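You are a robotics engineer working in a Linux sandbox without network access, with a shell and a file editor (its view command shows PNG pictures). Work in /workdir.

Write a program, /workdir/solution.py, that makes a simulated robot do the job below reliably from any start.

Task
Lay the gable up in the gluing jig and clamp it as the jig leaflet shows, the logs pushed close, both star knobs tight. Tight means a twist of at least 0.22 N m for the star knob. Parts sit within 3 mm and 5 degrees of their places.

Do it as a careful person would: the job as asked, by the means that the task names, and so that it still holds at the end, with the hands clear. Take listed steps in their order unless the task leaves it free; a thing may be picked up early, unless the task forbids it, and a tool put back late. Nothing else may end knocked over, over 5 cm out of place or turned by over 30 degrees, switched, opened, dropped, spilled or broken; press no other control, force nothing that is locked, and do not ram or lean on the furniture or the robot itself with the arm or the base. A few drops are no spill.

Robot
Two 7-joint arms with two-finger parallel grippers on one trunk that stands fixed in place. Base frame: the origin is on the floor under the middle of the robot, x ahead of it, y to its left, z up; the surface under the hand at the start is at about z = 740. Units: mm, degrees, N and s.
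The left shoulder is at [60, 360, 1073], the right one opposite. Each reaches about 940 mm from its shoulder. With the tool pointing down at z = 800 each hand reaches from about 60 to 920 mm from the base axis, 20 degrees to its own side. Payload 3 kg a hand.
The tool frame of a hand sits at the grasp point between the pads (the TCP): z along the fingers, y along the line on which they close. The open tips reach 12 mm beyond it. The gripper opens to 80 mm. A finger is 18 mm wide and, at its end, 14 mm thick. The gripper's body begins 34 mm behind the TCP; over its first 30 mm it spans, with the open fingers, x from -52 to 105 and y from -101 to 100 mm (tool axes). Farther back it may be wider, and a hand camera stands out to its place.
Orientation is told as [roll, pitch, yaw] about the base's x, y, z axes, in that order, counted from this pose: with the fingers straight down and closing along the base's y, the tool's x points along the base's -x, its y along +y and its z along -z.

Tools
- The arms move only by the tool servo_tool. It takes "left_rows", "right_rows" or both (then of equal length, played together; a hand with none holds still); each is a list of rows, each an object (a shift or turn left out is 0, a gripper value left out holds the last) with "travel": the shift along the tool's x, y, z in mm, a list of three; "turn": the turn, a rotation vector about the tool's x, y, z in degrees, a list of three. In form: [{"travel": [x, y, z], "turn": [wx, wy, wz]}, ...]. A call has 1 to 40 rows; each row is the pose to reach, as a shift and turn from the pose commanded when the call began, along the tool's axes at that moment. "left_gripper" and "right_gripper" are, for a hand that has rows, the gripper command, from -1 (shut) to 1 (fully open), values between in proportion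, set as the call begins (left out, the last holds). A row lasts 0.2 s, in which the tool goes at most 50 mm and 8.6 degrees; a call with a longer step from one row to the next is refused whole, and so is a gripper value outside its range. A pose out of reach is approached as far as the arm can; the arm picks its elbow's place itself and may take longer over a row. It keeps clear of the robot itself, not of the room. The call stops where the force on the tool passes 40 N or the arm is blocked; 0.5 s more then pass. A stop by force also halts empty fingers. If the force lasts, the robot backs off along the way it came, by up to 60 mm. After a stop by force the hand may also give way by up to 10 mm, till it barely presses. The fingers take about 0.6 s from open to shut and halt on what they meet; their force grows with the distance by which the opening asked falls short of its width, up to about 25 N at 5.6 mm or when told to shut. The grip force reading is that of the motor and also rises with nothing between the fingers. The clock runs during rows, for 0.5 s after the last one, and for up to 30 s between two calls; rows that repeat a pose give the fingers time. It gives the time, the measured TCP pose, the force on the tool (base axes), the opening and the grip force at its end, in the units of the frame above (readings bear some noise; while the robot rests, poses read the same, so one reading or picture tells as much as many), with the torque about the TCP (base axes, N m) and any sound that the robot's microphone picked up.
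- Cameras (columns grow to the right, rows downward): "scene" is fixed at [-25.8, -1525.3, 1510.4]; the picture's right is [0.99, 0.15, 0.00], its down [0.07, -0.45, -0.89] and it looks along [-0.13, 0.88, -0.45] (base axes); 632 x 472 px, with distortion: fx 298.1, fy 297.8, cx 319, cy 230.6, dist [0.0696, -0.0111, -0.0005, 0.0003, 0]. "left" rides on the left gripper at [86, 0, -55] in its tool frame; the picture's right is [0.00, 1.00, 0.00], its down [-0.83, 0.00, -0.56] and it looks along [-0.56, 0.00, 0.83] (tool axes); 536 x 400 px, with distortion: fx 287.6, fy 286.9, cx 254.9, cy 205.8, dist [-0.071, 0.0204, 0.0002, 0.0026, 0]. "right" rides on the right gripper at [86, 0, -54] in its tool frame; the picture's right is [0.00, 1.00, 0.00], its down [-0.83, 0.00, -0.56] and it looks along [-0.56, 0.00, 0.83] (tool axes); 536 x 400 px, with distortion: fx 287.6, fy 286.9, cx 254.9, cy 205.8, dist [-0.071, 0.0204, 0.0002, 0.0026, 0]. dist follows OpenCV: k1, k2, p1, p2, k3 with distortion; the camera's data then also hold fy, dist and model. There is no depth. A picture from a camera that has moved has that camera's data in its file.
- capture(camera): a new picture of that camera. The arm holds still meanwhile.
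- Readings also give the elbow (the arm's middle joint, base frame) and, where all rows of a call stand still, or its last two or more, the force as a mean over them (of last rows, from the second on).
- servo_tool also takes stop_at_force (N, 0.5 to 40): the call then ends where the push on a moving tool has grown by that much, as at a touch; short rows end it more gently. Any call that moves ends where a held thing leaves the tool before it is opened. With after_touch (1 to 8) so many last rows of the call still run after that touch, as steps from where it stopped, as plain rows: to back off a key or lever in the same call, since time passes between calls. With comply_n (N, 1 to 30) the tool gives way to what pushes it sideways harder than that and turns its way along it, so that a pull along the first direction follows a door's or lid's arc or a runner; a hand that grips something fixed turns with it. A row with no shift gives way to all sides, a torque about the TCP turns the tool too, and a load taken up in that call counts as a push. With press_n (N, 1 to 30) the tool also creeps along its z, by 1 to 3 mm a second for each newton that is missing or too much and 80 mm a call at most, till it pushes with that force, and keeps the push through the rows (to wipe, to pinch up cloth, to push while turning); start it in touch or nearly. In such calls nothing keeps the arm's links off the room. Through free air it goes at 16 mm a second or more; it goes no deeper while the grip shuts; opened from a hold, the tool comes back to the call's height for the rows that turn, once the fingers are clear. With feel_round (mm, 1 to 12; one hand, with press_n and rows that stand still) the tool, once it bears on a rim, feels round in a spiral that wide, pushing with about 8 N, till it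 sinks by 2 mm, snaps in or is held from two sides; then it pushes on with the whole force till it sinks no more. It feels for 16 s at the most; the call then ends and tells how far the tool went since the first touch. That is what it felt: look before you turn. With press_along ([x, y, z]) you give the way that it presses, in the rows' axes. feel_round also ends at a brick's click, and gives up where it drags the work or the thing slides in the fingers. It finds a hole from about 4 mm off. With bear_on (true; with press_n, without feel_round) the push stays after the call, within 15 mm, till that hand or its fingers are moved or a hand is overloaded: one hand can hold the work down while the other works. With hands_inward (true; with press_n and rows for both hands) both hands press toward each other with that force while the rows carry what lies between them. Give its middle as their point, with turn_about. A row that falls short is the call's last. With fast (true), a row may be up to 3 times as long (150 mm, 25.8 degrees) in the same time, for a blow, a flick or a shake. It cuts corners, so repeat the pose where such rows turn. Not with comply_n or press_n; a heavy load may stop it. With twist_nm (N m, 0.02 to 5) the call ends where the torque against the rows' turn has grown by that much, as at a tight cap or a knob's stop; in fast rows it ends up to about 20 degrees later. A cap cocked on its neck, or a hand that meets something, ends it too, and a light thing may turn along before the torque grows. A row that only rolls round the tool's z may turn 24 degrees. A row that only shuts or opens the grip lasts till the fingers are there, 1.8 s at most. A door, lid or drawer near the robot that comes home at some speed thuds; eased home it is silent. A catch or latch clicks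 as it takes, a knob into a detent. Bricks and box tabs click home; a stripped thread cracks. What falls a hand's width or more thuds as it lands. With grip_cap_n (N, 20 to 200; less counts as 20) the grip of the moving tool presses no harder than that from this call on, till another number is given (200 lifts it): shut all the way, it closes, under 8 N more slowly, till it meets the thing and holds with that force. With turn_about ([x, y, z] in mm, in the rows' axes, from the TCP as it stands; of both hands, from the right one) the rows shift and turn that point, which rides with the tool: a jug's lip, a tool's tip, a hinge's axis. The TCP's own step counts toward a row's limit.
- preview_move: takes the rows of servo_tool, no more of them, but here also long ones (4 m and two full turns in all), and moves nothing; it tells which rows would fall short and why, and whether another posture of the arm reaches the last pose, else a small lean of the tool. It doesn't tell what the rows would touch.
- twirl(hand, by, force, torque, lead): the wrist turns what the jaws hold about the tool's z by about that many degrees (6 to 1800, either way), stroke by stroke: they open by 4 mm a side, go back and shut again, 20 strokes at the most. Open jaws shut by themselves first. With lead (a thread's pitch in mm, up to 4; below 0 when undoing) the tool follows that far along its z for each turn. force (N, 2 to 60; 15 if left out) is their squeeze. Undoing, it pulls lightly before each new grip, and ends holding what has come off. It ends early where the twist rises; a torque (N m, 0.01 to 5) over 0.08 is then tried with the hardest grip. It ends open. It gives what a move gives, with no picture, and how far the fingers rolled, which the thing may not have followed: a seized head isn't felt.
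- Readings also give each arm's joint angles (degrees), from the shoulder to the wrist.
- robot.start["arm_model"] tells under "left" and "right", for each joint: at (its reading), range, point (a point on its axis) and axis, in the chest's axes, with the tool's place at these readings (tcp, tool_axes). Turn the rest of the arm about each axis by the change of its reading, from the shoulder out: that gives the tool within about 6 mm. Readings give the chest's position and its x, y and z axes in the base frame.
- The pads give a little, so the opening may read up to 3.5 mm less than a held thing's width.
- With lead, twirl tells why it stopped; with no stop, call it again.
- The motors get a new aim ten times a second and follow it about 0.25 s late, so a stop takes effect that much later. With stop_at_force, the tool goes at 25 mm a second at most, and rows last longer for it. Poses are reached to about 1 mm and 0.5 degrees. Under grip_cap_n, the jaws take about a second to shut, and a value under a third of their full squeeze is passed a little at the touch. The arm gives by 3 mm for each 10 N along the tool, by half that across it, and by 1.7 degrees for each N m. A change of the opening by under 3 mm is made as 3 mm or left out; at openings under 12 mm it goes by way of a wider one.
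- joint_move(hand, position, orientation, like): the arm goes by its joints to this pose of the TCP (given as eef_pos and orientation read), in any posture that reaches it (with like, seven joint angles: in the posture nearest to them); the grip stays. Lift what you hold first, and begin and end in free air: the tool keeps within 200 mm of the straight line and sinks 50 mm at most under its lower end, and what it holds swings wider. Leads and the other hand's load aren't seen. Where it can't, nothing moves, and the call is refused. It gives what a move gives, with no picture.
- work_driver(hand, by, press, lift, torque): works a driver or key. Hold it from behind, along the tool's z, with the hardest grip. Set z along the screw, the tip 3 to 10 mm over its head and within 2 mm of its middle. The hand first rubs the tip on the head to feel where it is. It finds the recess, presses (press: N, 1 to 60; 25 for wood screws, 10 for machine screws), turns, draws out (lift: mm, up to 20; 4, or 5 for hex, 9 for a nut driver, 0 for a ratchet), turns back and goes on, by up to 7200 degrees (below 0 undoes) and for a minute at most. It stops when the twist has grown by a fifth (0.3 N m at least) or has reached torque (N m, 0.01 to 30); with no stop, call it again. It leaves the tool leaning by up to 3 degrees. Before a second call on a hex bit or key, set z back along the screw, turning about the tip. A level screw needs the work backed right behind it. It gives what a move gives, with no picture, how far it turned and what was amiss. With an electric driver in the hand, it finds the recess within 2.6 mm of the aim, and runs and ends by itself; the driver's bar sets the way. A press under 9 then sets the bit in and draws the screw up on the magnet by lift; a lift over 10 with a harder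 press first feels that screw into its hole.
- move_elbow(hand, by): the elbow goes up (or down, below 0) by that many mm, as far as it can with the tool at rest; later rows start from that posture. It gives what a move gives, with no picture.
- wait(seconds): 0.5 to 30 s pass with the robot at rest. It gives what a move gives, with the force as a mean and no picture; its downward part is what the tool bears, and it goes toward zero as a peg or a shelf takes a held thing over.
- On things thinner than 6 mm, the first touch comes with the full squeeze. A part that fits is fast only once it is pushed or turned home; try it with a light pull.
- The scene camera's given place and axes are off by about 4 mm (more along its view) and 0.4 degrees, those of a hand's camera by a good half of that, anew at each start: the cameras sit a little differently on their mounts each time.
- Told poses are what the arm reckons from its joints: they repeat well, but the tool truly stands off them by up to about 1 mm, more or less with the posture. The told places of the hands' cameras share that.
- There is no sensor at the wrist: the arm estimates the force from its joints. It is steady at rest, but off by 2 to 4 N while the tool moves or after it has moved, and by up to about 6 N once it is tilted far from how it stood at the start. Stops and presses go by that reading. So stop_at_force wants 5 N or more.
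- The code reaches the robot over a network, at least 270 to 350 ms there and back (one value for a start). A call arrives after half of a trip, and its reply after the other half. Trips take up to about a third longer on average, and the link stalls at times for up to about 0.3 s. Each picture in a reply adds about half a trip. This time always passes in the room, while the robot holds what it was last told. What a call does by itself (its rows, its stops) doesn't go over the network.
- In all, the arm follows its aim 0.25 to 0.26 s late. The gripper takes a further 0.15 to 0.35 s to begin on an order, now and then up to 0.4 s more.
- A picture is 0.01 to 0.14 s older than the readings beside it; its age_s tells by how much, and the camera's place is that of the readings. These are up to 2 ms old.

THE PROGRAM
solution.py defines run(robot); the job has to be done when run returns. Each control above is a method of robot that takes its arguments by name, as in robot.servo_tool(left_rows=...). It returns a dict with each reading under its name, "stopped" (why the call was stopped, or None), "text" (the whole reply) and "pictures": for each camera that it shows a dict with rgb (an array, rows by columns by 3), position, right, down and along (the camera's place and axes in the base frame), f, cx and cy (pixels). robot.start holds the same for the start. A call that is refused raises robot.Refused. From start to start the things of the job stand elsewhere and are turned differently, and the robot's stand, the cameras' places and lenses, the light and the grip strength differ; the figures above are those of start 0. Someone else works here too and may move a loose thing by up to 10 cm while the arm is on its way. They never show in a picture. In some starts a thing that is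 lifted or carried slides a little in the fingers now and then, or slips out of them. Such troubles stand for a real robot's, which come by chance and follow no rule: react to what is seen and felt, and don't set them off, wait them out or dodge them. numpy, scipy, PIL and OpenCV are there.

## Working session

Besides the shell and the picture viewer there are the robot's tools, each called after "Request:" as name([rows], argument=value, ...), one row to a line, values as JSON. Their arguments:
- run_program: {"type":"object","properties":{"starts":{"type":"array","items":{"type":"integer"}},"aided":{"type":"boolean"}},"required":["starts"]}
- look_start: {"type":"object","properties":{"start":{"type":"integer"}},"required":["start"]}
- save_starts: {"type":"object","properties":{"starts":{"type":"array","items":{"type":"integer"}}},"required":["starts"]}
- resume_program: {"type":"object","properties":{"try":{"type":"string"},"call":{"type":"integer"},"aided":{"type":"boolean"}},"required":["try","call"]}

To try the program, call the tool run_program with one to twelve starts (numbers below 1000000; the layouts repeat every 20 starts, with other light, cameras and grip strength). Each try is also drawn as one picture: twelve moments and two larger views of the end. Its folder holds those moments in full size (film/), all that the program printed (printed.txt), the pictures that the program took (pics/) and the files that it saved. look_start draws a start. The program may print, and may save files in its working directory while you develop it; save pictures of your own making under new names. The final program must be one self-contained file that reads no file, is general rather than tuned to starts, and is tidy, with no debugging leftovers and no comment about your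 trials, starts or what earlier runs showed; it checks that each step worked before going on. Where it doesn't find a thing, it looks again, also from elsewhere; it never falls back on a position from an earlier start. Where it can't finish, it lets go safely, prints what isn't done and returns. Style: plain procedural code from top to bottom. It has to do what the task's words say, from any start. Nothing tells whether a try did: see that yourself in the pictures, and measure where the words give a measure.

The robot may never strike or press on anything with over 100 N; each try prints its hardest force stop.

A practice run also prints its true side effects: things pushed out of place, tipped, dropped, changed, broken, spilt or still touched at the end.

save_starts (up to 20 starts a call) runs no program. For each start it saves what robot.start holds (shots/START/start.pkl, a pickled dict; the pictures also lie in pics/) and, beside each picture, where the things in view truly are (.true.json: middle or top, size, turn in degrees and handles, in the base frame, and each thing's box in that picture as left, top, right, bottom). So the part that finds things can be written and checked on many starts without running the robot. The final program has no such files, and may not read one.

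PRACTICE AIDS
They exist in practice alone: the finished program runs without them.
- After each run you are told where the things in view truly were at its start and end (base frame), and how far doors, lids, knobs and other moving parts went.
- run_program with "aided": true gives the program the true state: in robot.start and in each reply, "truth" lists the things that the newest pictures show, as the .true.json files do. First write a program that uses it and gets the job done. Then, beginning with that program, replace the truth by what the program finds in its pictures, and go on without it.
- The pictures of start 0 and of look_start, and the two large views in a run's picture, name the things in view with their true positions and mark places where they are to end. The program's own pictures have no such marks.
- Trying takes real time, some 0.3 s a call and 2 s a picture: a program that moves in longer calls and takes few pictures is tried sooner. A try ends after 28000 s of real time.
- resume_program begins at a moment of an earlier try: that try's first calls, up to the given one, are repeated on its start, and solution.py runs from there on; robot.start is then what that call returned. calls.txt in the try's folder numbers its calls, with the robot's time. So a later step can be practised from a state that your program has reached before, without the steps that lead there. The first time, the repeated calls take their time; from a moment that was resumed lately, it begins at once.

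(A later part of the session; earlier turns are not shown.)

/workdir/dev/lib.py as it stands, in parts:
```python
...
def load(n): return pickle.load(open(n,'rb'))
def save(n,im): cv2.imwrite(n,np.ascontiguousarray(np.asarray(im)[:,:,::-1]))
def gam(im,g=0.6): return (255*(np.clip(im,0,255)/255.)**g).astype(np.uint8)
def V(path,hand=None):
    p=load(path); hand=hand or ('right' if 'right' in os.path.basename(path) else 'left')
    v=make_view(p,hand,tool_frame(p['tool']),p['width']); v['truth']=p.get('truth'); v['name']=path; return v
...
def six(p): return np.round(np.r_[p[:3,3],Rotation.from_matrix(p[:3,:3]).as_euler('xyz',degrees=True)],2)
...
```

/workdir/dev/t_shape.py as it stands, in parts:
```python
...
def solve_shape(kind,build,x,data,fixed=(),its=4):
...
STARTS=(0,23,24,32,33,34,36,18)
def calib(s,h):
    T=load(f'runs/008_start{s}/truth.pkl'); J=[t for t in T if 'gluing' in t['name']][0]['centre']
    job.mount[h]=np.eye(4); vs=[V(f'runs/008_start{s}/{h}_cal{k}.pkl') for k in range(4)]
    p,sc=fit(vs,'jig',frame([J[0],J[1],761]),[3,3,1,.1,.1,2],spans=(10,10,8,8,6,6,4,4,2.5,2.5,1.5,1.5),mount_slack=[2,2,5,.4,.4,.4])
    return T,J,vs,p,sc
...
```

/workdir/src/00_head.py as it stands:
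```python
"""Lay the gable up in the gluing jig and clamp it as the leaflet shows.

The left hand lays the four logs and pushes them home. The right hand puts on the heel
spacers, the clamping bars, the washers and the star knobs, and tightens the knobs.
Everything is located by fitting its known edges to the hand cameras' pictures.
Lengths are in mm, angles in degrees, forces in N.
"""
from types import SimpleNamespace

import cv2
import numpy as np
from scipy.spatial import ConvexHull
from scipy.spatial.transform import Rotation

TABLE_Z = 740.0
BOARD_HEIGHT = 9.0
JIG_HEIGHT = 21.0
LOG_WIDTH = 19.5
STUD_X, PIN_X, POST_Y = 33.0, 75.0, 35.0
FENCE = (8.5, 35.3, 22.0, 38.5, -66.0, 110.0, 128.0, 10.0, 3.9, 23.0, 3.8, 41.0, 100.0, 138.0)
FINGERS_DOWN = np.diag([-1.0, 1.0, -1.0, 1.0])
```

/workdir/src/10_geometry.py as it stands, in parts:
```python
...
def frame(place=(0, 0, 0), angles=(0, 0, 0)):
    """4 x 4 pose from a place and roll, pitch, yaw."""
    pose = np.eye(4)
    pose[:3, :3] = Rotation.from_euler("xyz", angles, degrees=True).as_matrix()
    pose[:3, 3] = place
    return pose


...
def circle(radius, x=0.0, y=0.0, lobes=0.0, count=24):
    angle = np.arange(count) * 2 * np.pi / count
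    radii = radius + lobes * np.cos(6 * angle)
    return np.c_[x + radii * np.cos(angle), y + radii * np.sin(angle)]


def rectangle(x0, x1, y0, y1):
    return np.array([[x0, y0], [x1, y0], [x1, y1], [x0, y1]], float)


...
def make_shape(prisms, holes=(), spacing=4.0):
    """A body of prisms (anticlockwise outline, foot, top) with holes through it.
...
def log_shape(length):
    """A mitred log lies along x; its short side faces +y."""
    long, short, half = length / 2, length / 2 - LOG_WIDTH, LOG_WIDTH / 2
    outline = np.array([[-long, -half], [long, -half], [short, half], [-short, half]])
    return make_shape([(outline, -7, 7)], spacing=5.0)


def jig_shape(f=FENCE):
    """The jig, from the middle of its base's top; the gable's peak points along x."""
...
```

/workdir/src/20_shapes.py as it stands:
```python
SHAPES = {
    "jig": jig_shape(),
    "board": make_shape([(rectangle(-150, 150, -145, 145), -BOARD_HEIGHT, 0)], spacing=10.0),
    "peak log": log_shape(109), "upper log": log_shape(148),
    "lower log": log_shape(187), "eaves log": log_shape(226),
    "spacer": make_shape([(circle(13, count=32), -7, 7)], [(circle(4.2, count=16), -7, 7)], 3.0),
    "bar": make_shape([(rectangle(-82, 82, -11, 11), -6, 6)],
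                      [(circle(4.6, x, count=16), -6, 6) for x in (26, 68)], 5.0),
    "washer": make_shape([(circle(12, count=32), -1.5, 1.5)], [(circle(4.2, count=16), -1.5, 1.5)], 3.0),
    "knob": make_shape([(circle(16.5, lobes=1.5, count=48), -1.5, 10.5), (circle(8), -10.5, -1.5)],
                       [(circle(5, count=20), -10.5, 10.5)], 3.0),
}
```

```bash
cd /workdir && cat truth_all.txt | cut -c1-220 | head -150; cat runs/006_start9/solution.py | tail -100
```

```text
-- 0
   clamp board        [594, -292, 751] -88  
   clamping bar       [439, -377, 751] 92 TILT 30 [740.0, 762.0] 
   clamping bar       [530, -264, 755] 91  
   eaves mitered log  [625, 321, 756] -90  
   gable stock board  [600, 325, 744] -90  
   gluing jig         [620, 20, 771] -90  
   heel spacer        [437, -265, 753] 2 TILT 35 [740.0, 767.0] 
   heel spacer        [523, -412, 756] -54  
   jig leaflet        [872, 54, 873] -89  
   lower mitered log  [462, 302, 756] -70  
   peak mitered log   [560, 403, 756] -118  
   star knob          [673, -414, 759] 39  
   star knob          [758, -267, 753] 166 TILT 39 [730.0, 777.0] 
   thick washer       [610, -201, 758] -88  
   thick washer       [613, -271, 758] -88  
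   upper mitered log  [690, 313, 756] -90  
-- 1
   clamp board        [600, -335, 751] -90  
   clamping bar       [480, -421, 755] 89  
   clamping bar       [550, -315, 755] -90  
   eaves mitered log  [625, 271, 756] -90  
   gable stock board  [600, 275, 744] -90  
   gluing jig         [620, -30, 771] -90  
   heel spacer        [724, -472, 756] -155  
   heel spacer        [726, -426, 756] 158  
   jig leaflet        [875, -4, 873] -92  
   lower mitered log  [495, 287, 756] -90  
   peak mitered log   [553, 385, 756] -103  
   star knob          [527, -474, 759] -92  
   star knob          [762, -373, 751] -83 TILT 3 [739.0, 762.0] 
   thick washer       [620, -315, 758] -90  
   thick washer       [620, -245, 758] -90  
   upper mitered log  [677, 238, 756] 95  
-- 2
   bed leaflet        [789, -350, 873] -90  
   clamp board        [500, -235, 751] -90  
   clamping bar       [356, -298, 755] -103  
   clamping bar       [450, -215, 755] -90  
   eaves mitered log  [525, 371, 756] -90  
   gable stock board  [500, 375, 744] -90  
   gluing jig         [520, 70, 771] -90  
   heel spacer        [568, -329, 756] -38  
   jig leaflet        [780, 202, 873] -91  
   lower mitered log  [380, 452, 756] 92  
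   peak mitered log   [461, 397, 756] 113  
   star knob          [365, -158, 759] 166  
   star knob          [631, -195, 759] -45  
   upper mitered log  [590, 363, 756] -90  
-- 3
   clamp board        [650, -335, 751] -90  
   clamping bar       [540, -315, 755] -90  
   clamping bar       [600, -315, 755] -90  
   eaves mitered log  [649, 256, 756] -90  
   gable stock board  [622, 282, 744] -89  
   gluing jig         [670, -30, 771] -90  
   heel spacer        [541, -447, 756] 147  
   heel spacer        [652, -493, 747] -110  
   lower mitered log  [510, 228, 756] 106  
   peak mitered log   [582, 285, 756] -89  
   star knob          [763, -309, 759] 72  
   star knob          [816, -426, 753] 115 TILT 39 [730.0, 777.0] 
   thick washer       [670, -315, 758] -90  
   thick washer       [670, -245, 758] -90  
   upper mitered log  [713, 272, 756] -89  
-- 4
   bed leaflet        [889, -300, 873] -90  
   clamp board        [614, -187, 751] -90  
   clamping bar       [454, -239, 753] -71 TILT 11 [740.0, 766.0] 
   clamping bar       [570, -247, 755] -96  
   eaves mitered log  [625, 421, 756] -90  
   gable stock board  [600, 425, 744] -90  
   gluing jig         [620, 120, 771] -90  
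   heel spacer        [641, -261, 756] 81  
   heel spacer        [702, -314, 756] -154  
   lower mitered log  [434, 364, 752] 100 TILT 14 [739.0, 766.0] 
   peak mitered log   [531, 474, 756] 86  
   star knob          [712, -113, 759] 144  
   star knob          [754, -180, 759] -97  
   thick washer       [634, -167, 758] -90  
   thick washer       [634, -97, 758] -90  
   upper mitered log  [690, 413, 756] -90  
-- 5
   bed leaflet        [739, -350, 873] -90  
   clamp board        [450, -235, 751] -90  
   clamping bar       [304, -157, 755] 117  
   clamping bar       [400, -215, 755] -90  
   {'name': 'doll blanket', 'centre': [744.0, 525.0, 761.0], 'corners': [[696.0, 596.0, 741.0], [721.0, 427.0, 742.0], [845.0, 510.0, 743.0], [848.0, 643.0, 750.0]], 'top_z': 815.0, 'own_corners': [[713.0, 525.0, 741.0],
   eaves mitered log  [475, 371, 756] -90  
   gable stock board  [450, 375, 744] -90  
   gluing jig         [470, 70, 771] -90  
   heel spacer        [519, -266, 756] -52  
   jig leaflet        [723, 129, 873] -92  
   lower mitered log  [314, 327, 756] 131  
   peak mitered log   [322, 456, 756] -178  
   star knob          [516, -348, 759] 1  
   star knob          [592, -283, 759] -70  
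   upper mitered log  [553, 314, 756] 90  
-- 6
   clamp board        [464, -195, 751] -89  
   clamping bar       [318, -210, 755] 121  
   clamping bar       [414, -176, 755] -89  
   eaves mitered log  [475, 421, 756] -90  
   gable stock board  [450, 425, 744] -90  
   gluing jig         [470, 120, 771] -90  
   heel spacer        [386, -331, 756] 161  
   heel spacer        [456, -277, 756] -3  
   jig leaflet        [735, 170, 873] -90  
   lower mitered log  [345, 437, 756] -90  
   peak mitered log   [437, 526, 756] -84  
   star knob          [549, -189, 759] 99  
   star knob          [568, -299, 759] 92  
   thick washer       [482, -104, 758] -89  
   thick washer       [484, -174, 758] -89  
   upper mitered log  [540, 413, 756] -90  
-- 7
   bed leaflet        [839, -400, 873] -90  
   clamp board        [550, -285, 751] -90  
   clamping bar       [407, -327, 755] 58  
   clamping bar       [635, -429, 755] -78  
   eaves mitered log  [558, 322, 756] -89  
   gable stock board  [533, 326, 744] -89  
   gluing jig         [570, 20, 771] -90  
   heel spacer        [412, -210, 756] 106  
   heel spacer        [509, -478, 747] -146  
   lower mitered log  [427, 336, 756] -89  
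   peak mitered log   [489, 402, 756] -112  
   star knob          [514, -371, 759] 149  
   star knob          [668, -229, 759] -112  
   thick washer       [570, -265, 758] -90  
   thick washer       [570, -195, 758] -90  
   upper mitered log  [623, 315, 756] -89  
-- 8
   bed leaflet        [739, -450, 873] -90  
   clamp board        [426, -332, 751] -92  
   clamping bar       [477, -446, 755] 146  
   eaves mitered log  [475, 271, 756] -90  
   gable stock board  [450, 275, 744] -90  
   gluing jig         [470, -30, 771] -90  
   heel spacer        [553, -342, 756] 68  
   jig leaflet        [725, 71, 873] -90  
   lower mitered log  [308, 348, 756] -114  
   peak mitered log   [410, 279, 756] -90  
   star knob          [493, -326, 759] -86  
   star knob          [537, -263, 759] 161  
   upper mitered log  [540, 263, 756] -90  
-- 9
   clamp board        [589, -241, 751] -94  
   clamping bar       [480, -214, 755] -94  
   clamping bar       [532, -198, 755] -104  
def creep(h,g,force=6,step=2,**kw):
    g=np.array(g,float); d=g-S[h]; n=int(np.clip(np.ceil(np.linalg.norm(d[:3])/step),1,40))
    return play(h,[S[h]+d*(k+1)/n for k in range(n)],stop_at_force=force,**kw)
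def jaws(h,w,**kw): return play(h,[S[h]],opening=w,**kw)
def snap(h,name):
    r=S['robot'].capture(camera=h); p=dict(r['pictures'][h]); p['tool']=told(h); p['truth']=r.get('truth'); p['width']=S['r'][h+'_gripper_width']
    pickle.dump(p,open(name+'.pkl','wb')); return p
def things(name):
    return [t for t in S['r']['truth'] if t['name'].startswith(name)]
def show(p,name):
    say(name,[(t['centre'],t['yaw'],t['tilt']) for t in p['truth'] if name in t['name']])
def run(robot):
    begin(robot)
    T={}
    for t in robot.start['truth']: T.setdefault(t['name'],[]).append(t)
    jx,jy,_=T['gluing jig'][0]['centre']
    glide('right',[480,-330,950,0,0,0])
    h='left'; B=762
    for k,n in enumerate(('peak','upper','lower','eaves')):
        t=T[n+' mitered log'][0]; x,y,z=t['centre']; a=t['yaw']
        if a>115: a-=360
        glide(h,[x,y,840,0,0,a],opening=40)
        glide(h,[x,y,z+7,0,0,a],step=25); st(h,'at')
        jaws(h,0); st(h,'shut')
        glide(h,[x,y,830,0,0,a],step=25)
        show(snap(h,n+'_held'),n)
        fx=jx+7-9.75-19.5*k
        glide(h,[fx-20,jy,830,0,0,-90],[fx-20,jy,B+20,0,0,-90],step=30)
        creep(h,[fx-20,jy,B+10,0,0,-90],step=1.5); st(h,'down')
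        show(snap(h,n+'_down'),n)
        jaws(h,28); st(h,'open')
        glide(h,[fx-20,jy,B+36,0,0,-90]); 
        glide(h,[fx-55,jy,B+36,0,0,-90],[fx-55,jy,B+15,0,0,-90],opening=0)
        show(snap(h,n+'_prepush'),n)
        creep(h,[fx-15,jy,B+15,0,0,-90],force=8); st(h,'pushed')
        glide(h,S[h]-[5,0,0,0,0,0],[fx-35,jy,840,0,0,-90])
        show(snap(h,n+'_pushed'),'log')
    glide(h,[450,400,950,0,0,0],opening=80)
    h='right'
    for t,s in zip(T['heel spacer'],(1,-1)):
        x,y,z=t['centre']
        glide(h,[x,y,840,0,0,0],opening=45)
        glide(h,[x,y,z+7,0,0,0],step=25)
        jaws(h,0); st(h,'shut')
        glide(h,[x,y,840,0,0,0],step=25)
        px,py=jx+75,jy+35*s
        glide(h,[px,py,840,0,0,0],[px,py,806,0,0,0],step=30); st(h,'over')
        show(snap(h,f'spacer{s}_held'),'spacer')
        creep(h,[px,py,B+12,0,0,0],step=1.5); st(h,'down')
        if told(h)[2]>B+18:
            r=play(h,[S[h]]*3,press_n=8,feel_round=4); st(h,'felt'); print(r['text'].split('\n')[-1])
        show(snap(h,f'spacer{s}_down'),'spacer')
        jaws(h,36); glide(h,[px,py,850,0,0,0])
    for t,s in zip(T['clamping bar'],(1,-1)):
        x,y,z=t['centre']; a=t['yaw']; x+=47*np.cos(np.radians(a)); y+=47*np.sin(np.radians(a))
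        b=0
        if a<-60: a+=180; b=180
        glide(h,[x,y,850,0,0,a],opening=40)
        glide(h,[x,y,z+7.5,0,0,a],step=25)
        jaws(h,0); st(h,'shut')
        glide(h,[x,y,850,0,0,a],step=25)
        px,py=jx+54,jy+35*s
        glide(h,[px,py,850,0,0,b],[px,py,822,0,0,b],step=30); st(h,'over')
        show(snap(h,f'bar{s}_held'),'bar')
        creep(h,[px,py,B+14+11,0,0,b],step=1.5); st(h,'down')
        if told(h)[2]>B+32:
            r=play(h,[S[h]]*3,press_n=8,feel_round=4); st(h,'felt'); print(r['text'].split('\n')[-1])
        show(snap(h,f'bar{s}_down'),'bar')
        jaws(h,36); glide(h,[px,py,850,0,0,b])
    for t,s in zip(T['thick washer'],(1,-1)):
        x,y,z=t['centre']
        glide(h,[x,y,850,0,0,0],opening=40)
        glide(h,[x,y,765,0,0,0],step=25)
        jaws(h,0); st(h,'shut')
        glide(h,[x,y,840,0,0,0],step=25)
        px,py=jx+33,jy+35*s
        glide(h,[px,py,840,0,0,0],[px,py,816,0,0,0],step=30); st(h,'over')
        show(snap(h,f'washer{s}_held'),'washer')
        creep(h,[px,py,800,0,0,0],step=1.5); st(h,'down')
        if told(h)[2]>805:
            r=play(h,[S[h]]*3,press_n=8,feel_round=4); st(h,'felt'); print(r['text'].split('\n')[-1])
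        show(snap(h,f'washer{s}_down'),'washer')
        jaws(h,36); glide(h,[px,py,850,0,0,0])
    for t,s in zip(T['star knob'],(1,-1)):
        x,y,z=t['centre']; a=(t['yaw']+30)%60-30
        glide(h,[x,y,850,0,0,a],opening=50)
        glide(h,[x,y,767,0,0,a],step=25)
        jaws(h,0); st(h,'shut')
        glide(h,[x,y,850,0,0,a],step=25)
        px,py=jx+33,jy+35*s
        glide(h,[px,py,850,0,0,90],[px,py,826,0,0,90],step=30); st(h,'over')
        show(snap(h,f'knob{s}_held'),'knob')
        creep(h,[px,py,810,0,0,90],step=1.5); st(h,'down')
        show(snap(h,f'knob{s}_down'),'knob')
        for k in range(4):
            r=S['r']=robot.twirl(hand=h,by=1080,torque=0.3,lead=1.25); S[h]=told(h); st(h,'twirl'); print([l for l in r['text'].split('\n') if not l.startswith(('left','right','chest','t:'))])
            show(snap(h,f'knob{s}_tw{k}'),'knob')
            if r['stopped']: break
        glide(h,S[h]+[0,0,40,0,0,0],opening=55)
    glide(h,[jx+30,jy,920,0,25,0],opening=80); snap(h,'end')
```

View /workdir/start0/pics/000_scene.png

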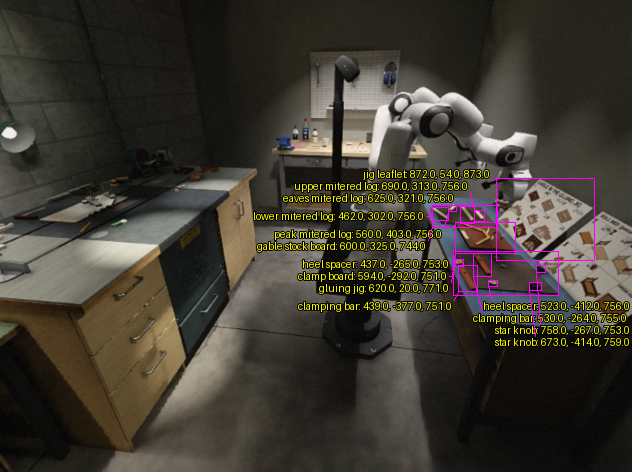

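```bash
cd /workdir && sed -i 's/^STUD_X, PIN_X, POST_Y = .*/STUD_X, PIN_X, POST_Y = 34.4, 76.7, 35.2/; s/^FENCE = .*/FENCE = (9.0, 35.3, 22.6, 39.6, -65.35, 109.8, 127.5, 9.7, 4.05, 22.5, 4.05, 39.75, 100.0, 138.0)/' src/00_head.py && cat > dev/t_m.py <<'E'
exec(open('/workdir/dev/lib.py').read())
rows=[]
for s in (0,24,32,18):
    rows.append(np.hstack([gam(load(f'runs/008_start{s}/{n}.pkl')['rgb'],0.7)[::-1,::-1] for n in ('over','right_sur0','right_sur1','right_sur2')]))
save('pics/m.png',np.vstack(rows))
E
python dev/t_m.py; sed -n 150,400p truth_all.txt | cut -c1-100 | awk '{printf "%s; ", $0; if ($1=="--") printf "\n"}' | sed 's/  */ /g; s/ mitered log//g; s/clamping //g; s/heel //g; s/star //g; s/thick //g'
```

```text
 bar [532, -198, 755] -104 ; eaves [625, 371, 756] -90 ; gable stock board [600, 375, 744] -90 ; gluing jig [620, 70, 771] -90 ; spacer [518, -381, 756] 20 ; spacer [722, -287, 756] -45 ; jig leaflet [875, 108, 873] -89 ; lower [484, 417, 756] -61 ; peak [560, 379, 756] -90 ; knob [603, -368, 759] 168 ; knob [682, -382, 759] -128 ; washer [610, -223, 758] -94 ; washer [615, -153, 758] -94 ; upper [690, 363, 756] -90 ; -- 10; 
 clamp board [601, -280, 751] -91 ; bar [463, -251, 755] -90 ; bar [556, -328, 755] -89 ; eaves [625, 321, 756] -90 ; gable stock board [600, 325, 744] -90 ; gluing jig [620, 20, 771] -90 ; spacer [499, -373, 756] -130 ; spacer [695, -433, 753] 43 TILT 33 [737.0, 769.0] ; jig leaflet [873, 49, 873] -90 ; lower [453, 321, 756] -117 ; peak [560, 329, 756] -90 ; knob [565, -206, 759] -8 ; knob [731, -218, 759] -177 ; washer [622, -260, 758] -91 ; washer [622, -190, 758] -91 ; upper [683, 248, 756] 79 ; -- 11; 
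 clamp board [550, -335, 751] -90 ; bar [383, -329, 746] 93 ; bar [500, -315, 755] -90 ; eaves [575, 271, 756] -90 ; gable stock board [550, 275, 744] -90 ; gluing jig [570, -30, 771] -90 ; spacer [545, -477, 756] 149 ; spacer [625, -436, 756] -58 ; jig leaflet [818, 14, 873] -89 ; lower [446, 381, 756] -70 ; peak [401, 199, 756] 166 ; knob [447, -340, 759] -99 ; knob [643, -372, 759] -177 ; washer [570, -315, 758] -90 ; washer [570, -245, 758] -90 ; upper [640, 263, 756] -90 ; -- 12; 
 bed leaflet [889, -350, 873] -90 ; clamp board [600, -235, 751] -90 ; bar [435, -294, 746] -89 ; bar [492, -172, 755] -86 ; eaves [631, 354, 756] -98 ; gable stock board [595, 382, 744] -92 ; gluing jig [620, 70, 771] -90 ; spacer [494, -302, 756] -166 ; spacer [719, -185, 756] -106 ; lower [491, 398, 756] -92 ; peak [726, 285, 756] 89 ; knob [632, -392, 751] -90 TILT 3 [740.0, 762.0] ; knob [745, -344, 759] 33 ; washer [620, -215, 758] -90 ; washer [620, -145, 758] -90 ; upper [684, 366, 756] -92 ; -- 13; 
 clamp board [501, -337, 751] -90 ; bar [351, -265, 755] 60 TILT 10 [740.0, 770.0] ; bar [441, -287, 755] 83 ; eaves [525, 271, 756] -90 ; gable stock board [500, 275, 744] -90 ; gluing jig [520, -30, 771] -90 ; spacer [567, -304, 756] -168 ; spacer [624, -314, 756] 175 ; jig leaflet [785, 20, 873] -90 ; lower [420, 358, 756] -91 ; peak [342, 232, 755] -114 TILT 14 [740.0, 769.0] ; knob [573, -415, 759] 38 ; knob [648, -447, 759] -63 ; washer [521, -317, 758] -90 ; washer [521, -247, 758] -90 ; upper [590, 263, 756] -90 ; -- 14; 
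 bed leaflet [789, -300, 873] -90 ; clamp board [516, -190, 751] -90 ; bar [406, -170, 755] -90 ; bar [490, -255, 755] 86 ; eaves [500, 418, 756] 93 ; gable stock board [500, 425, 744] -90 ; gluing jig [520, 120, 771] -90 ; spacer [602, -298, 756] -142 ; jig leaflet [785, 170, 873] -90 ; lower [377, 393, 756] -76 ; peak [673, 449, 751] 70 TILT 28 [740.0, 762.0] ; knob [472, -125, 759] -23 ; knob [587, -151, 759] -126 ; washer [536, -170, 758] -90 ; washer [536, -100, 758] -90 ; upper [451, 352, 756] -96 ; -- 15; 
 clamp board [444, -387, 751] -87 ; bar [352, -389, 755] 92 ; bar [393, -369, 755] -87 ; eaves [475, 221, 756] -90 ; gable stock board [450, 225, 744] -90 ; gluing jig [470, -80, 771] -90 ; spacer [538, -410, 756] -39 ; spacer [589, -412, 756] 78 ; jig leaflet [728, -48, 873] -91 ; lower [309, 194, 756] 84 ; peak [396, 276, 756] -37 ; knob [474, -422, 759] 176 ; knob [589, -468, 759] 158 ; washer [459, -296, 758] -87 ; washer [463, -366, 758] -87 ; upper [540, 213, 756] -90 ; -- 16; 
 clamp board [603, -343, 751] -92 ; bar [486, -281, 755] 92 ; bar [552, -439, 755] 107 ; {'name': 'doll blanket', 'centre': [894.0, 425.0, 761.0], 'corners': [[846.0, 495.0, 741.0], [871; eaves [625, 271, 756] -90 ; gable stock board [600, 275, 744] -90 ; gluing jig [620, -30, 771] -90 ; spacer [640, -401, 756] 98 ; spacer [689, -473, 756] -118 ; lower [495, 287, 756] -90 ; peak [417, 277, 750] -108 TILT 90 [740.0, 759.0] ; knob [691, -269, 759] -116 ; knob [742, -413, 759] 40 ; washer [623, -323, 758] -92 ; washer [626, -253, 758] -92 ; upper [690, 263, 756] -90 ; -- 17; 
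 clamp board [652, -341, 751] -90 ; bar [523, -277, 755] 117 ; bar [602, -321, 755] -90 ; eaves [677, 273, 756] -94 ; gable stock board [652, 279, 744] -94 ; gluing jig [670, -30, 771] -90 ; spacer [494, -392, 753] -179 TILT 31 [740.0, 766.0] ; spacer [735, -440, 756] -42 ; jig leaflet [935, 20, 873] -90 ; lower [509, 326, 756] -87 ; peak [595, 355, 756] -120 ; knob [680, -386, 759] -103 ; knob [783, -336, 759] -26 ; washer [671, -251, 758] -90 ; washer [672, -321, 758] -90 ; upper [741, 261, 756] -94 ; -- 18; 
 bed leaflet [889, -400, 873] -90 ; clamp board [600, -285, 751] -90 ; bar [490, -265, 755] -90 ; bar [550, -265, 755] -90 ; eaves [617, 323, 756] -91 ; gable stock board [592, 327, 744] -91 ; gluing jig [620, 20, 771] -90 ; spacer [521, -377, 756] 129 ; spacer [626, -439, 752] 84 TILT 27 [739.0, 765.0] ; lower [481, 381, 756] 83 ; peak [532, 372, 756] 92 ; knob [668, -270, 759] 4 ; knob [671, -380, 759] -76 ; washer [620, -265, 758] -90 ; washer [620, -195, 758] -90 ; upper [670, 278, 756] 95 ; -- 19; 
 clamp board [500, -285, 751] -90 ; bar [450, -265, 755] -90 ; bar [512, -391, 755] 77 ; eaves [525, 321, 756] -90 ; gable stock board [500, 325, 744] -90 ; gluing jig [520, 20, 771] -90 ; spacer [415, -381, 756] 126 ; spacer [657, -286, 753] 90 TILT 34 [740.0, 767.0] ; jig leaflet [772, 78, 873] -92 ; lower [353, 288, 756] -90 ; peak [645, 380, 756] 123 ; knob [327, -335, 750] 128 ; knob [629, -234, 759] -38 ; washer [520, -265, 758] -90 ; washer [520, -195, 758] -90 ; upper [564, 303, 756] 85 ; 
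```

View /workdir/pics/m.png

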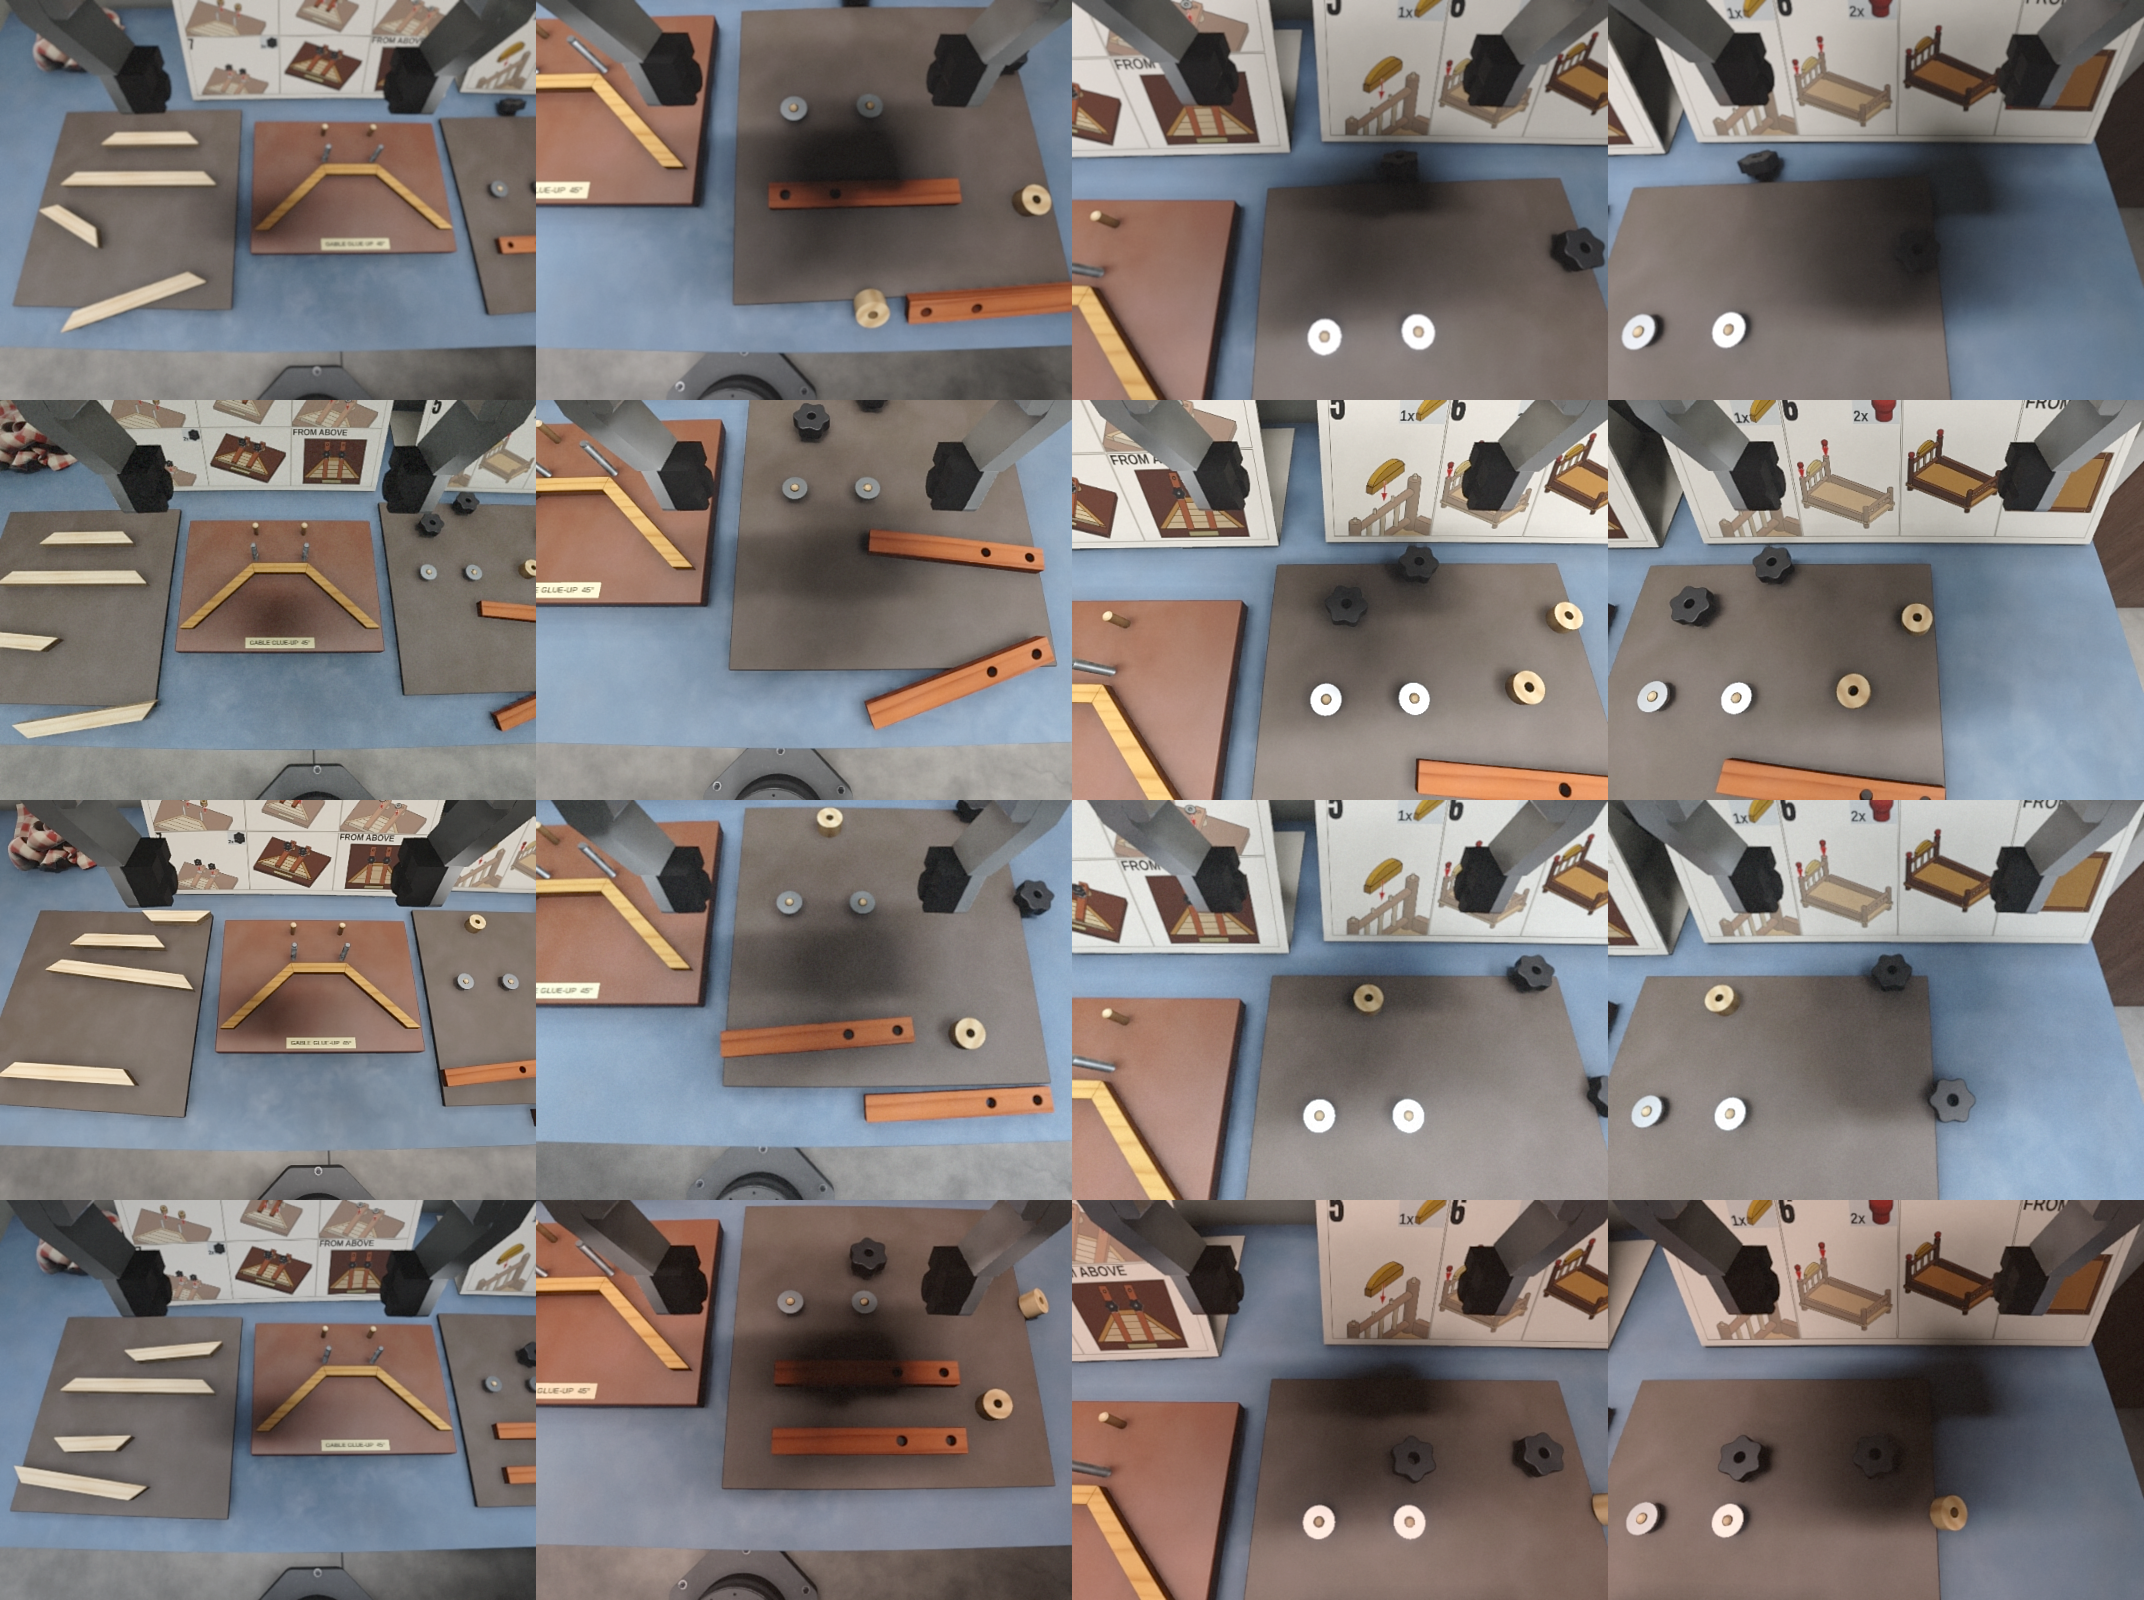

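```bash
cd /workdir && cat > dev/t_parts.py <<'E'
import sys; __name__='x'
exec(open('/workdir/dev/t_shape.py').read())
import collections
D=collections.defaultdict(list); M={}
for s in STARTS:
    for h in ('left','right'):
        T,J,vs,p,sc=calib(s,h); M[s,h]=(job.mount[h],p)
        sur=[V(f'runs/008_start{s}/{h}_sur{k}.pkl') for k in range(4)]
        parts=[t for t in T if (('log' in t['name']) if h=='left' else t['name'].split()[-1] in ('spacer','bar','washer','knob'))]
        for k,t in enumerate(parts):
            kind=t['name'].split()[-1]; key=kind if kind!='log' else t['name'].split()[0]+' log'
            vs=[V(f) for f in glob.glob(f'runs/008_start{s}/{h}_{k}_{kind}_?.pkl')]+sur
            if t['tilt']>1: continue
            best=None
            for a in ((0,30) if kind=='knob' else (0,)):
                q,sc=fit(vs,key,frame(t['centre'],[0,0,t['yaw']+a]),[2,2,1,.5,.5,3])
                if best is None or sc>best[1]: best=q,sc,a
            q,sc,a=best
            print(s,key,six(q)-np.r_[t['centre'],0,0,t['yaw']],round(sc,2))
            if sc>.3: D[key].append([vs,q,job.mount[h],[1,1,.3,.3,.3,2]])
pickle.dump(M,open('dev/mounts.pkl','wb'))
solve_shape('spacer',lambda x:make_shape([(circle(x[0], count=32), -x[1], x[1])], [(circle(x[2], count=16), -x[1], x[1])], 3.0),[13,7,4.2],D['spacer'],its=5)
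solve_shape('washer',lambda x:make_shape([(circle(x[0], count=32), -x[1], x[1])], [(circle(x[2], count=16), -x[1], x[1])], 3.0),[12,1.5,4.2],D['washer'],its=5)
solve_shape('bar',lambda x:make_shape([(rectangle(-x[0],x[0],-x[1],x[1]), -x[2], x[2])],[(circle(x[3], x[4], count=16), -x[2], x[2]),(circle(x[5], x[6], count=16), -x[2], x[2])], 5.0),[82,11,6.1,4.6,26,4.6,68],D['bar'],its=6)
solve_shape('knob',lambda x:make_shape([(circle(x[0], lobes=x[1], count=48), x[2], x[3]), (circle(x[4]), -10.5, -1.5)],[(circle(x[5], count=20), -10.5, x[3])], 3.0),[16.5,1.5,-1.4,10.5,8,5],D['knob'],its=8)
for key,L in (('peak log',109),('upper log',148),('lower log',187),('eaves log',226)):
    solve_shape(key,lambda x:make_shape([(np.array([[-x[0],-x[2]],[x[0],-x[2]],[x[1],x[2]],[-x[1],x[2]]]),-x[3],x[3])],spacing=5.),[L/2,L/2-19.5,9.75,7],D[key],its=4)
E
time python dev/t_parts.py | awk '/^[0-9]/{n[$2]++; if(n[$2]<7) print; next} {print}'
```

```text
0 eaves log [-0.44  0.79  1.2   0.11  0.16  0.29] 0.75
0 lower log [-0.19  0.13  1.12  0.08 -0.03  0.09] 0.67
0 upper log [-0.53  0.97  1.35  0.26  0.27  0.24] 0.64
0 peak log [-0.78  0.8   1.27  0.21 -0.24  0.03] 0.52
0 spacer [-0.24  0.46  1.22  0.08 -0.03  0.13] 0.77
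0 washer [-0.69  0.5   1.77  0.2   0.25  0.08] 0.75
0 bar [-0.33  0.83 -0.29  0.35 -0.26  0.63] 0.78
0 washer [-0.52  0.62  1.84  0.13  0.05  0.03] 0.77
0 knob [ 0.08  0.24  0.94 -0.21 -0.08  0.39] 0.4
23 eaves log [ 0.02  0.51  2.39  0.44 -0.    0.25] 0.74
23 lower log [ 0.69  0.14  2.27 -0.19 -0.08 -0.4 ] 0.81
23 upper log [-0.04  0.12  1.91  0.4  -0.24 -0.2 ] 0.66
23 peak log [ 0.65  0.42  1.22 -0.01 -0.3  -0.07] 0.68
23 spacer [ 0.68 -0.36  1.64 -0.09  0.06  0.17] 0.87
23 bar [ 1.05 -0.34  0.65 -0.15  0.27 -0.13] 0.77
23 washer [1.08 0.06 1.76 0.06 0.13 0.02] 0.68
23 spacer [-0.16 -1.21  2.18  0.04  0.    0.31] 0.8
23 bar [ 1.19 -0.58  1.21 -0.17  0.13 -0.17] 0.78
23 washer [ 0.81 -0.09  1.91  0.17  0.05  0.06] 0.74
23 knob [ 0.38 -0.64  2.33  0.04 -0.11  0.79] 0.52
24 eaves log [0.   0.27 2.94 0.16 0.08 0.08] 0.79
24 upper log [ 0.11  0.65  2.64  0.12 -0.1  -0.21] 0.68
24 peak log [ 0.33  0.41  1.76  0.02  0.21 -0.42] 0.72
24 spacer [-1.04 -0.53  1.99 -0.12 -0.01 -0.44] 0.74
24 washer [ 0.1  -0.58  1.8  -0.04 -0.   -0.05] 0.59
24 spacer [-1.11 -0.48  2.17  0.04  0.1  -0.12] 0.69
24 bar [-0.71 -0.59  1.11  0.11  0.09 -0.67] 0.76
24 washer [ 0.01 -0.66  1.8   0.03 -0.03  0.01] 0.66
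24 knob [-0.73 -0.98  2.32  0.15  0.02 -0.2 ] 0.52
24 knob [-0.21 -0.71  1.66 -0.03 -0.14 -0.72] 0.5
32 eaves log [-0.31 -0.55  1.37  0.13 -0.08  0.16] 0.78
32 lower log [ 0.71 -0.32 -1.6   0.04 -0.42 -0.68] 0.81
32 upper log [ 0.37 -0.93  1.35  0.07 -0.36 -0.78] 0.78
32 peak log [-0.11 -0.91  1.41  0.16 -0.13 -0.41] 0.73
32 spacer [-0.11 -0.1   1.64  0.07  0.17 -0.01] 0.77
32 bar [ 0.35 -0.35  0.32 -0.12 -0.03  0.34] 0.79
32 bar [ 0.31 -0.52  0.55  0.01  0.05 -0.48] 0.8
32 knob [-0.3  -0.43  1.36 -0.27 -0.14 -0.12] 0.54
33 eaves log [-0.09  0.12  1.71  0.03 -0.05  0.08] 0.82
33 lower log [-0.06  0.57  0.23 -0.2  -0.65 -0.46] 0.73
33 upper log [-0.01  0.54  1.62  0.16 -0.15  0.01] 0.73
33 knob [-0.83 -0.5   1.61  0.3  -0.22  1.25] 0.51
34 eaves log [-0.24 -0.51  2.53 -0.11 -0.1   0.04] 0.78
34 lower log [ 0.01 -0.78  1.91  0.01  0.06 -0.48] 0.77
34 upper log [ 0.06 -0.36  1.42  0.21 -0.41  0.44] 0.73
36 lower log [ 0.39  0.62  0.87  0.   -0.54  0.29] 0.82
18 peak log [ 0.54 -0.47  0.37  0.14  0.35  0.04] 0.74
spacer [13.06  7.09  4.12] 0.733
spacer [13.08  7.13  4.1 ] 0.743
spacer [13.08  7.15  4.09] 0.744
spacer [13.08  7.16  4.09] 0.744
spacer [13.08  7.16  4.09] 0.744
washer [12.08  0.98  4.43] 0.707
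washer [12.12  0.39  4.49] 0.754
washer [12.15  0.05  4.51] 0.798
washer [12.16 -0.01  4.52] 0.824
washer [12.16 -0.02  4.52] 0.832
bar [81.94 10.79  5.94  4.67 26.    4.67 68.09] 0.77
bar [81.92 10.74  5.94  4.7  25.99  4.7  68.12] 0.827
bar [81.91 10.73  5.95  4.7  25.99  4.71 68.13] 0.83
bar [81.91 10.73  5.96  4.71 25.99  4.72 68.14] 0.83
bar [81.91 10.73  5.96  4.71 25.99  4.72 68.14] 0.83
bar [81.91 10.73  5.96  4.71 25.99  4.72 68.14] 0.83
knob [16.65  1.64 -1.8  10.5   8.67  4.84] 0.506
knob [16.76  1.74 -1.92 10.5   8.96  4.76] 0.547
knob [16.83  1.8  -1.89 10.53  9.15  4.72] 0.562
knob [16.88  1.84 -1.92 10.46  9.24  4.7 ] 0.566
knob [16.92  1.86 -1.94 10.37  9.26  4.7 ] 0.566
knob [16.94  1.88 -1.94 10.33  9.29  4.69] 0.567
knob [16.96  1.89 -1.94 10.29  9.33  4.69] 0.566
knob [16.97  1.89 -1.95 10.25  9.36  4.69] 0.566
peak log [54.47 34.98  9.7   6.74] 0.679
peak log [54.47 35.01  9.69  6.7 ] 0.68
peak log [54.46 35.02  9.69  6.67] 0.685
peak log [54.46 35.03  9.68  6.66] 0.687
upper log [73.94 54.56  9.64  7.1 ] 0.699
upper log [73.91 54.61  9.6   7.13] 0.709
upper log [73.9  54.62  9.59  7.14] 0.709
upper log [73.88 54.63  9.59  7.14] 0.71
lower log [93.6  74.05  9.68  7.98] 0.778
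lower log [93.64 74.1   9.65  8.6 ] 0.773
lower log [93.65 74.12  9.63  8.85] 0.769
lower log [93.65 74.13  9.62  9.02] 0.768
eaves log [112.93  93.29   9.64   7.01] 0.772
eaves log [112.89  93.25   9.57   7.09] 0.791
eaves log [112.88  93.28   9.55   7.13] 0.794
eaves log [112.88  93.29   9.54   7.16] 0.795
real	0m20.526s
user	0m17.052s
sys	0m1.185s
```

```bash
cd /workdir && python - <<'E'
import re
s=open('src/00_head.py').read()
s=re.sub(r'STUD_X, PIN_X, POST_Y = .*','STUD_X, PIN_X, POST_Y = 34.2, 76.2, 35.0',s)
s=re.sub(r'FENCE = .*','FENCE = (8.95, 35.1, 22.5, 39.4, -65.0, 109.1, 126.7, 9.65, 4.0, 22.4, 4.0, 39.5, 99.4, 137.2)',s)
open('src/00_head.py','w').write(s)
open('src/20_shapes.py','w').write('''SHAPES = {
    "jig": jig_shape(),
    "board": make_shape([(rectangle(-150, 150, -145, 145), -BOARD_HEIGHT, 0)], spacing=10.0),
    "peak log": log_shape(109), "upper log": log_shape(148),
    "lower log": log_shape(187), "eaves log": log_shape(226),
    "spacer": make_shape([(circle(13.05, count=32), -7, 7)], [(circle(4.1, count=16), -7, 7)], 3.0),
    "bar": make_shape([(rectangle(-82, 82, -10.8, 10.8), -6, 6)],
                      [(circle(4.7, x, count=16), -6, 6) for x in (26, 68)], 5.0),
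    "washer": make_shape([(circle(12.1, count=32), 1.2, 1.5)], [(circle(4.5, count=16), 1.2, 1.5)], 3.0),
    "knob": make_shape([(circle(16.95, lobes=1.9, count=48), -2, 10.3), (circle(9.3), -10.5, -2)],
                       [(circle(4.7, count=20), -10.5, 10.3)], 3.0),
}
''')
E
python dev/t_parts.py > /tmp/o.txt; python - <<'E'
import re,collections,numpy as np
D=collections.defaultdict(list)
for l in open('/tmp/o.txt'):
    m=re.match(r'(\d+) (.*) \[(.*)\] (.*)',l)
    if m: D[m[2]].append([float(x) for x in m[3].split()]+[float(m[4])])
    else: last=l; print(l,end='') 
for k,v in D.items(): print(k,len(v),np.round(np.median(v,0),2),np.round(np.std(v,0),2))
import pickle
M=pickle.load(open('/workdir/dev/mounts.pkl','rb')); print([round(v[1][2,3],2) for v in M.values()], [round(v[0][2,3],1) for v in M.values()])
E
grep -h -A14 -i 'at its end\|truly' runs/006_start9/*.txt | head -40; python - <<'E'
import json
for t in json.load(open('/workdir/shots/0/pics/000_scene.true.json')) if True else []:
    print(t if not isinstance(t,dict) else {k:t[k] for k in t if k in('name','size','centre','top_z','bottom_z')})
E
```

```text
spacer [13.06  7.13  4.1 ] 0.753
spacer [13.07  7.17  4.08] 0.765
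spacer [13.08  7.18  4.08] 0.765
spacer [13.08  7.19  4.07] 0.765
spacer [13.08  7.19  4.07] 0.765
washer [12.08  0.96  4.44] 0.723
washer [12.12  0.31  4.5 ] 0.776
washer [12.14  0.02  4.51] 0.828
washer [12.15 -0.01  4.52] 0.85
washer [12.15 -0.02  4.52] 0.853
bar [81.82 10.77  6.    4.67 26.02  4.68 68.05] 0.779
bar [81.78 10.72  6.    4.69 26.02  4.71 68.05] 0.846
bar [81.76 10.71  6.    4.7  26.02  4.71 68.05] 0.849
bar [81.76 10.71  6.    4.7  26.02  4.71 68.05] 0.85
bar [81.76 10.71  6.    4.7  26.02  4.71 68.05] 0.85
bar [81.76 10.71  6.    4.7  26.02  4.71 68.05] 0.85
knob [16.66  1.65 -1.83 10.53  9.    4.82] 0.508
knob [16.79  1.76 -1.96 10.45  9.37  4.75] 0.557
knob [16.87  1.82 -1.98 10.39  9.45  4.72] 0.573
knob [16.93  1.86 -1.97 10.33  9.44  4.7 ] 0.577
knob [16.96  1.88 -1.93 10.3   9.57  4.7 ] 0.578
knob [16.98  1.89 -1.9  10.28  9.54  4.7 ] 0.577
knob [16.99  1.89 -1.87 10.27  9.54  4.7 ] 0.576
knob [17.    1.89 -1.86 10.26  9.55  4.7 ] 0.576
peak log [54.4  34.93  9.66  6.79] 0.685
peak log [54.3  34.91  9.63  6.77] 0.703
peak log [54.26 34.9   9.62  6.76] 0.705
peak log [54.24 34.9   9.62  6.76] 0.704
upper log [73.82 54.46  9.6   7.12] 0.708
upper log [73.76 54.48  9.57  7.16] 0.725
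upper log [73.75 54.49  9.56  7.17] 0.726
upper log [73.74 54.49  9.56  7.18] 0.73
lower log [93.46 73.99  9.64  7.98] 0.794
lower log [93.48 74.06  9.62  8.48] 0.806
lower log [93.5  74.05  9.6   8.87] 0.801
lower log [93.49 74.04  9.6   9.15] 0.794
eaves log [113.    93.42   9.62   7.03] 0.789
eaves log [113.    93.43   9.56   7.07] 0.811
eaves log [113.    93.44   9.55   7.09] 0.812
eaves log [113.    93.45   9.54   7.1 ] 0.813
eaves log 8 [ 0.04  0.26  1.25  0.14 -0.02  0.18  0.8 ] [0.26 0.5  0.52 0.14 0.1  0.08 0.03]
lower log 7 [ 0.06 -0.22  0.29  0.01 -0.24 -0.4   0.81] [0.44 0.42 0.99 0.1  0.17 0.33 0.06]
upper log 8 [ 0.1  -0.02  1.02  0.14 -0.05  0.14  0.72] [0.28 0.58 0.43 0.11 0.18 0.36 0.06]
peak log 5 [ 0.34  0.18  1.02  0.1   0.01 -0.13  0.72] [0.58 0.72 0.46 0.07 0.12 0.17 0.06]
spacer 13 [ 0.05 -0.09  1.03  0.01  0.02 -0.09  0.76] [0.46 0.4  0.36 0.06 0.05 0.26 0.06]
washer 16 [ 0.12 -0.12  1.06 -0.06  0.06  0.    0.88] [0.56 0.46 0.29 0.05 0.06 0.   0.06]
bar 13 [ 0.44 -0.08 -0.12 -0.02 -0.09  0.08  0.85] [0.49 0.36 0.5  0.2  0.08 0.35 0.04]
knob 13 [ 0.38  0.07  0.82  0.01 -0.01 -0.09  0.59] [0.43 0.53 0.37 0.12 0.11 0.41 0.05]
[np.float64(761.69), np.float64(761.1), np.float64(762.31), np.float64(761.77), np.float64(761.94), np.float64(761.47), np.float64(761.51), np.float64(760.82), np.float64(761.61), np.float64(761.65), np.float64(762.27), np.float64(761.96), np.float64(761.57), np.float64(761.04), np.float64(761.69), np.float64(761.11)] [np.float64(-1.6), np.float64(5.1), np.float64(-5.6), np.float64(5.1), np.float64(-3.0), np.float64(-1.6), np.float64(0.4), np.float64(-3.8), np.float64(0.7), np.float64(-1.1), np.float64(0.2), np.float64(6.0), np.float64(-1.0), np.float64(-0.1), np.float64(-3.5), np.float64(-0.6)]
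time_s
things
```

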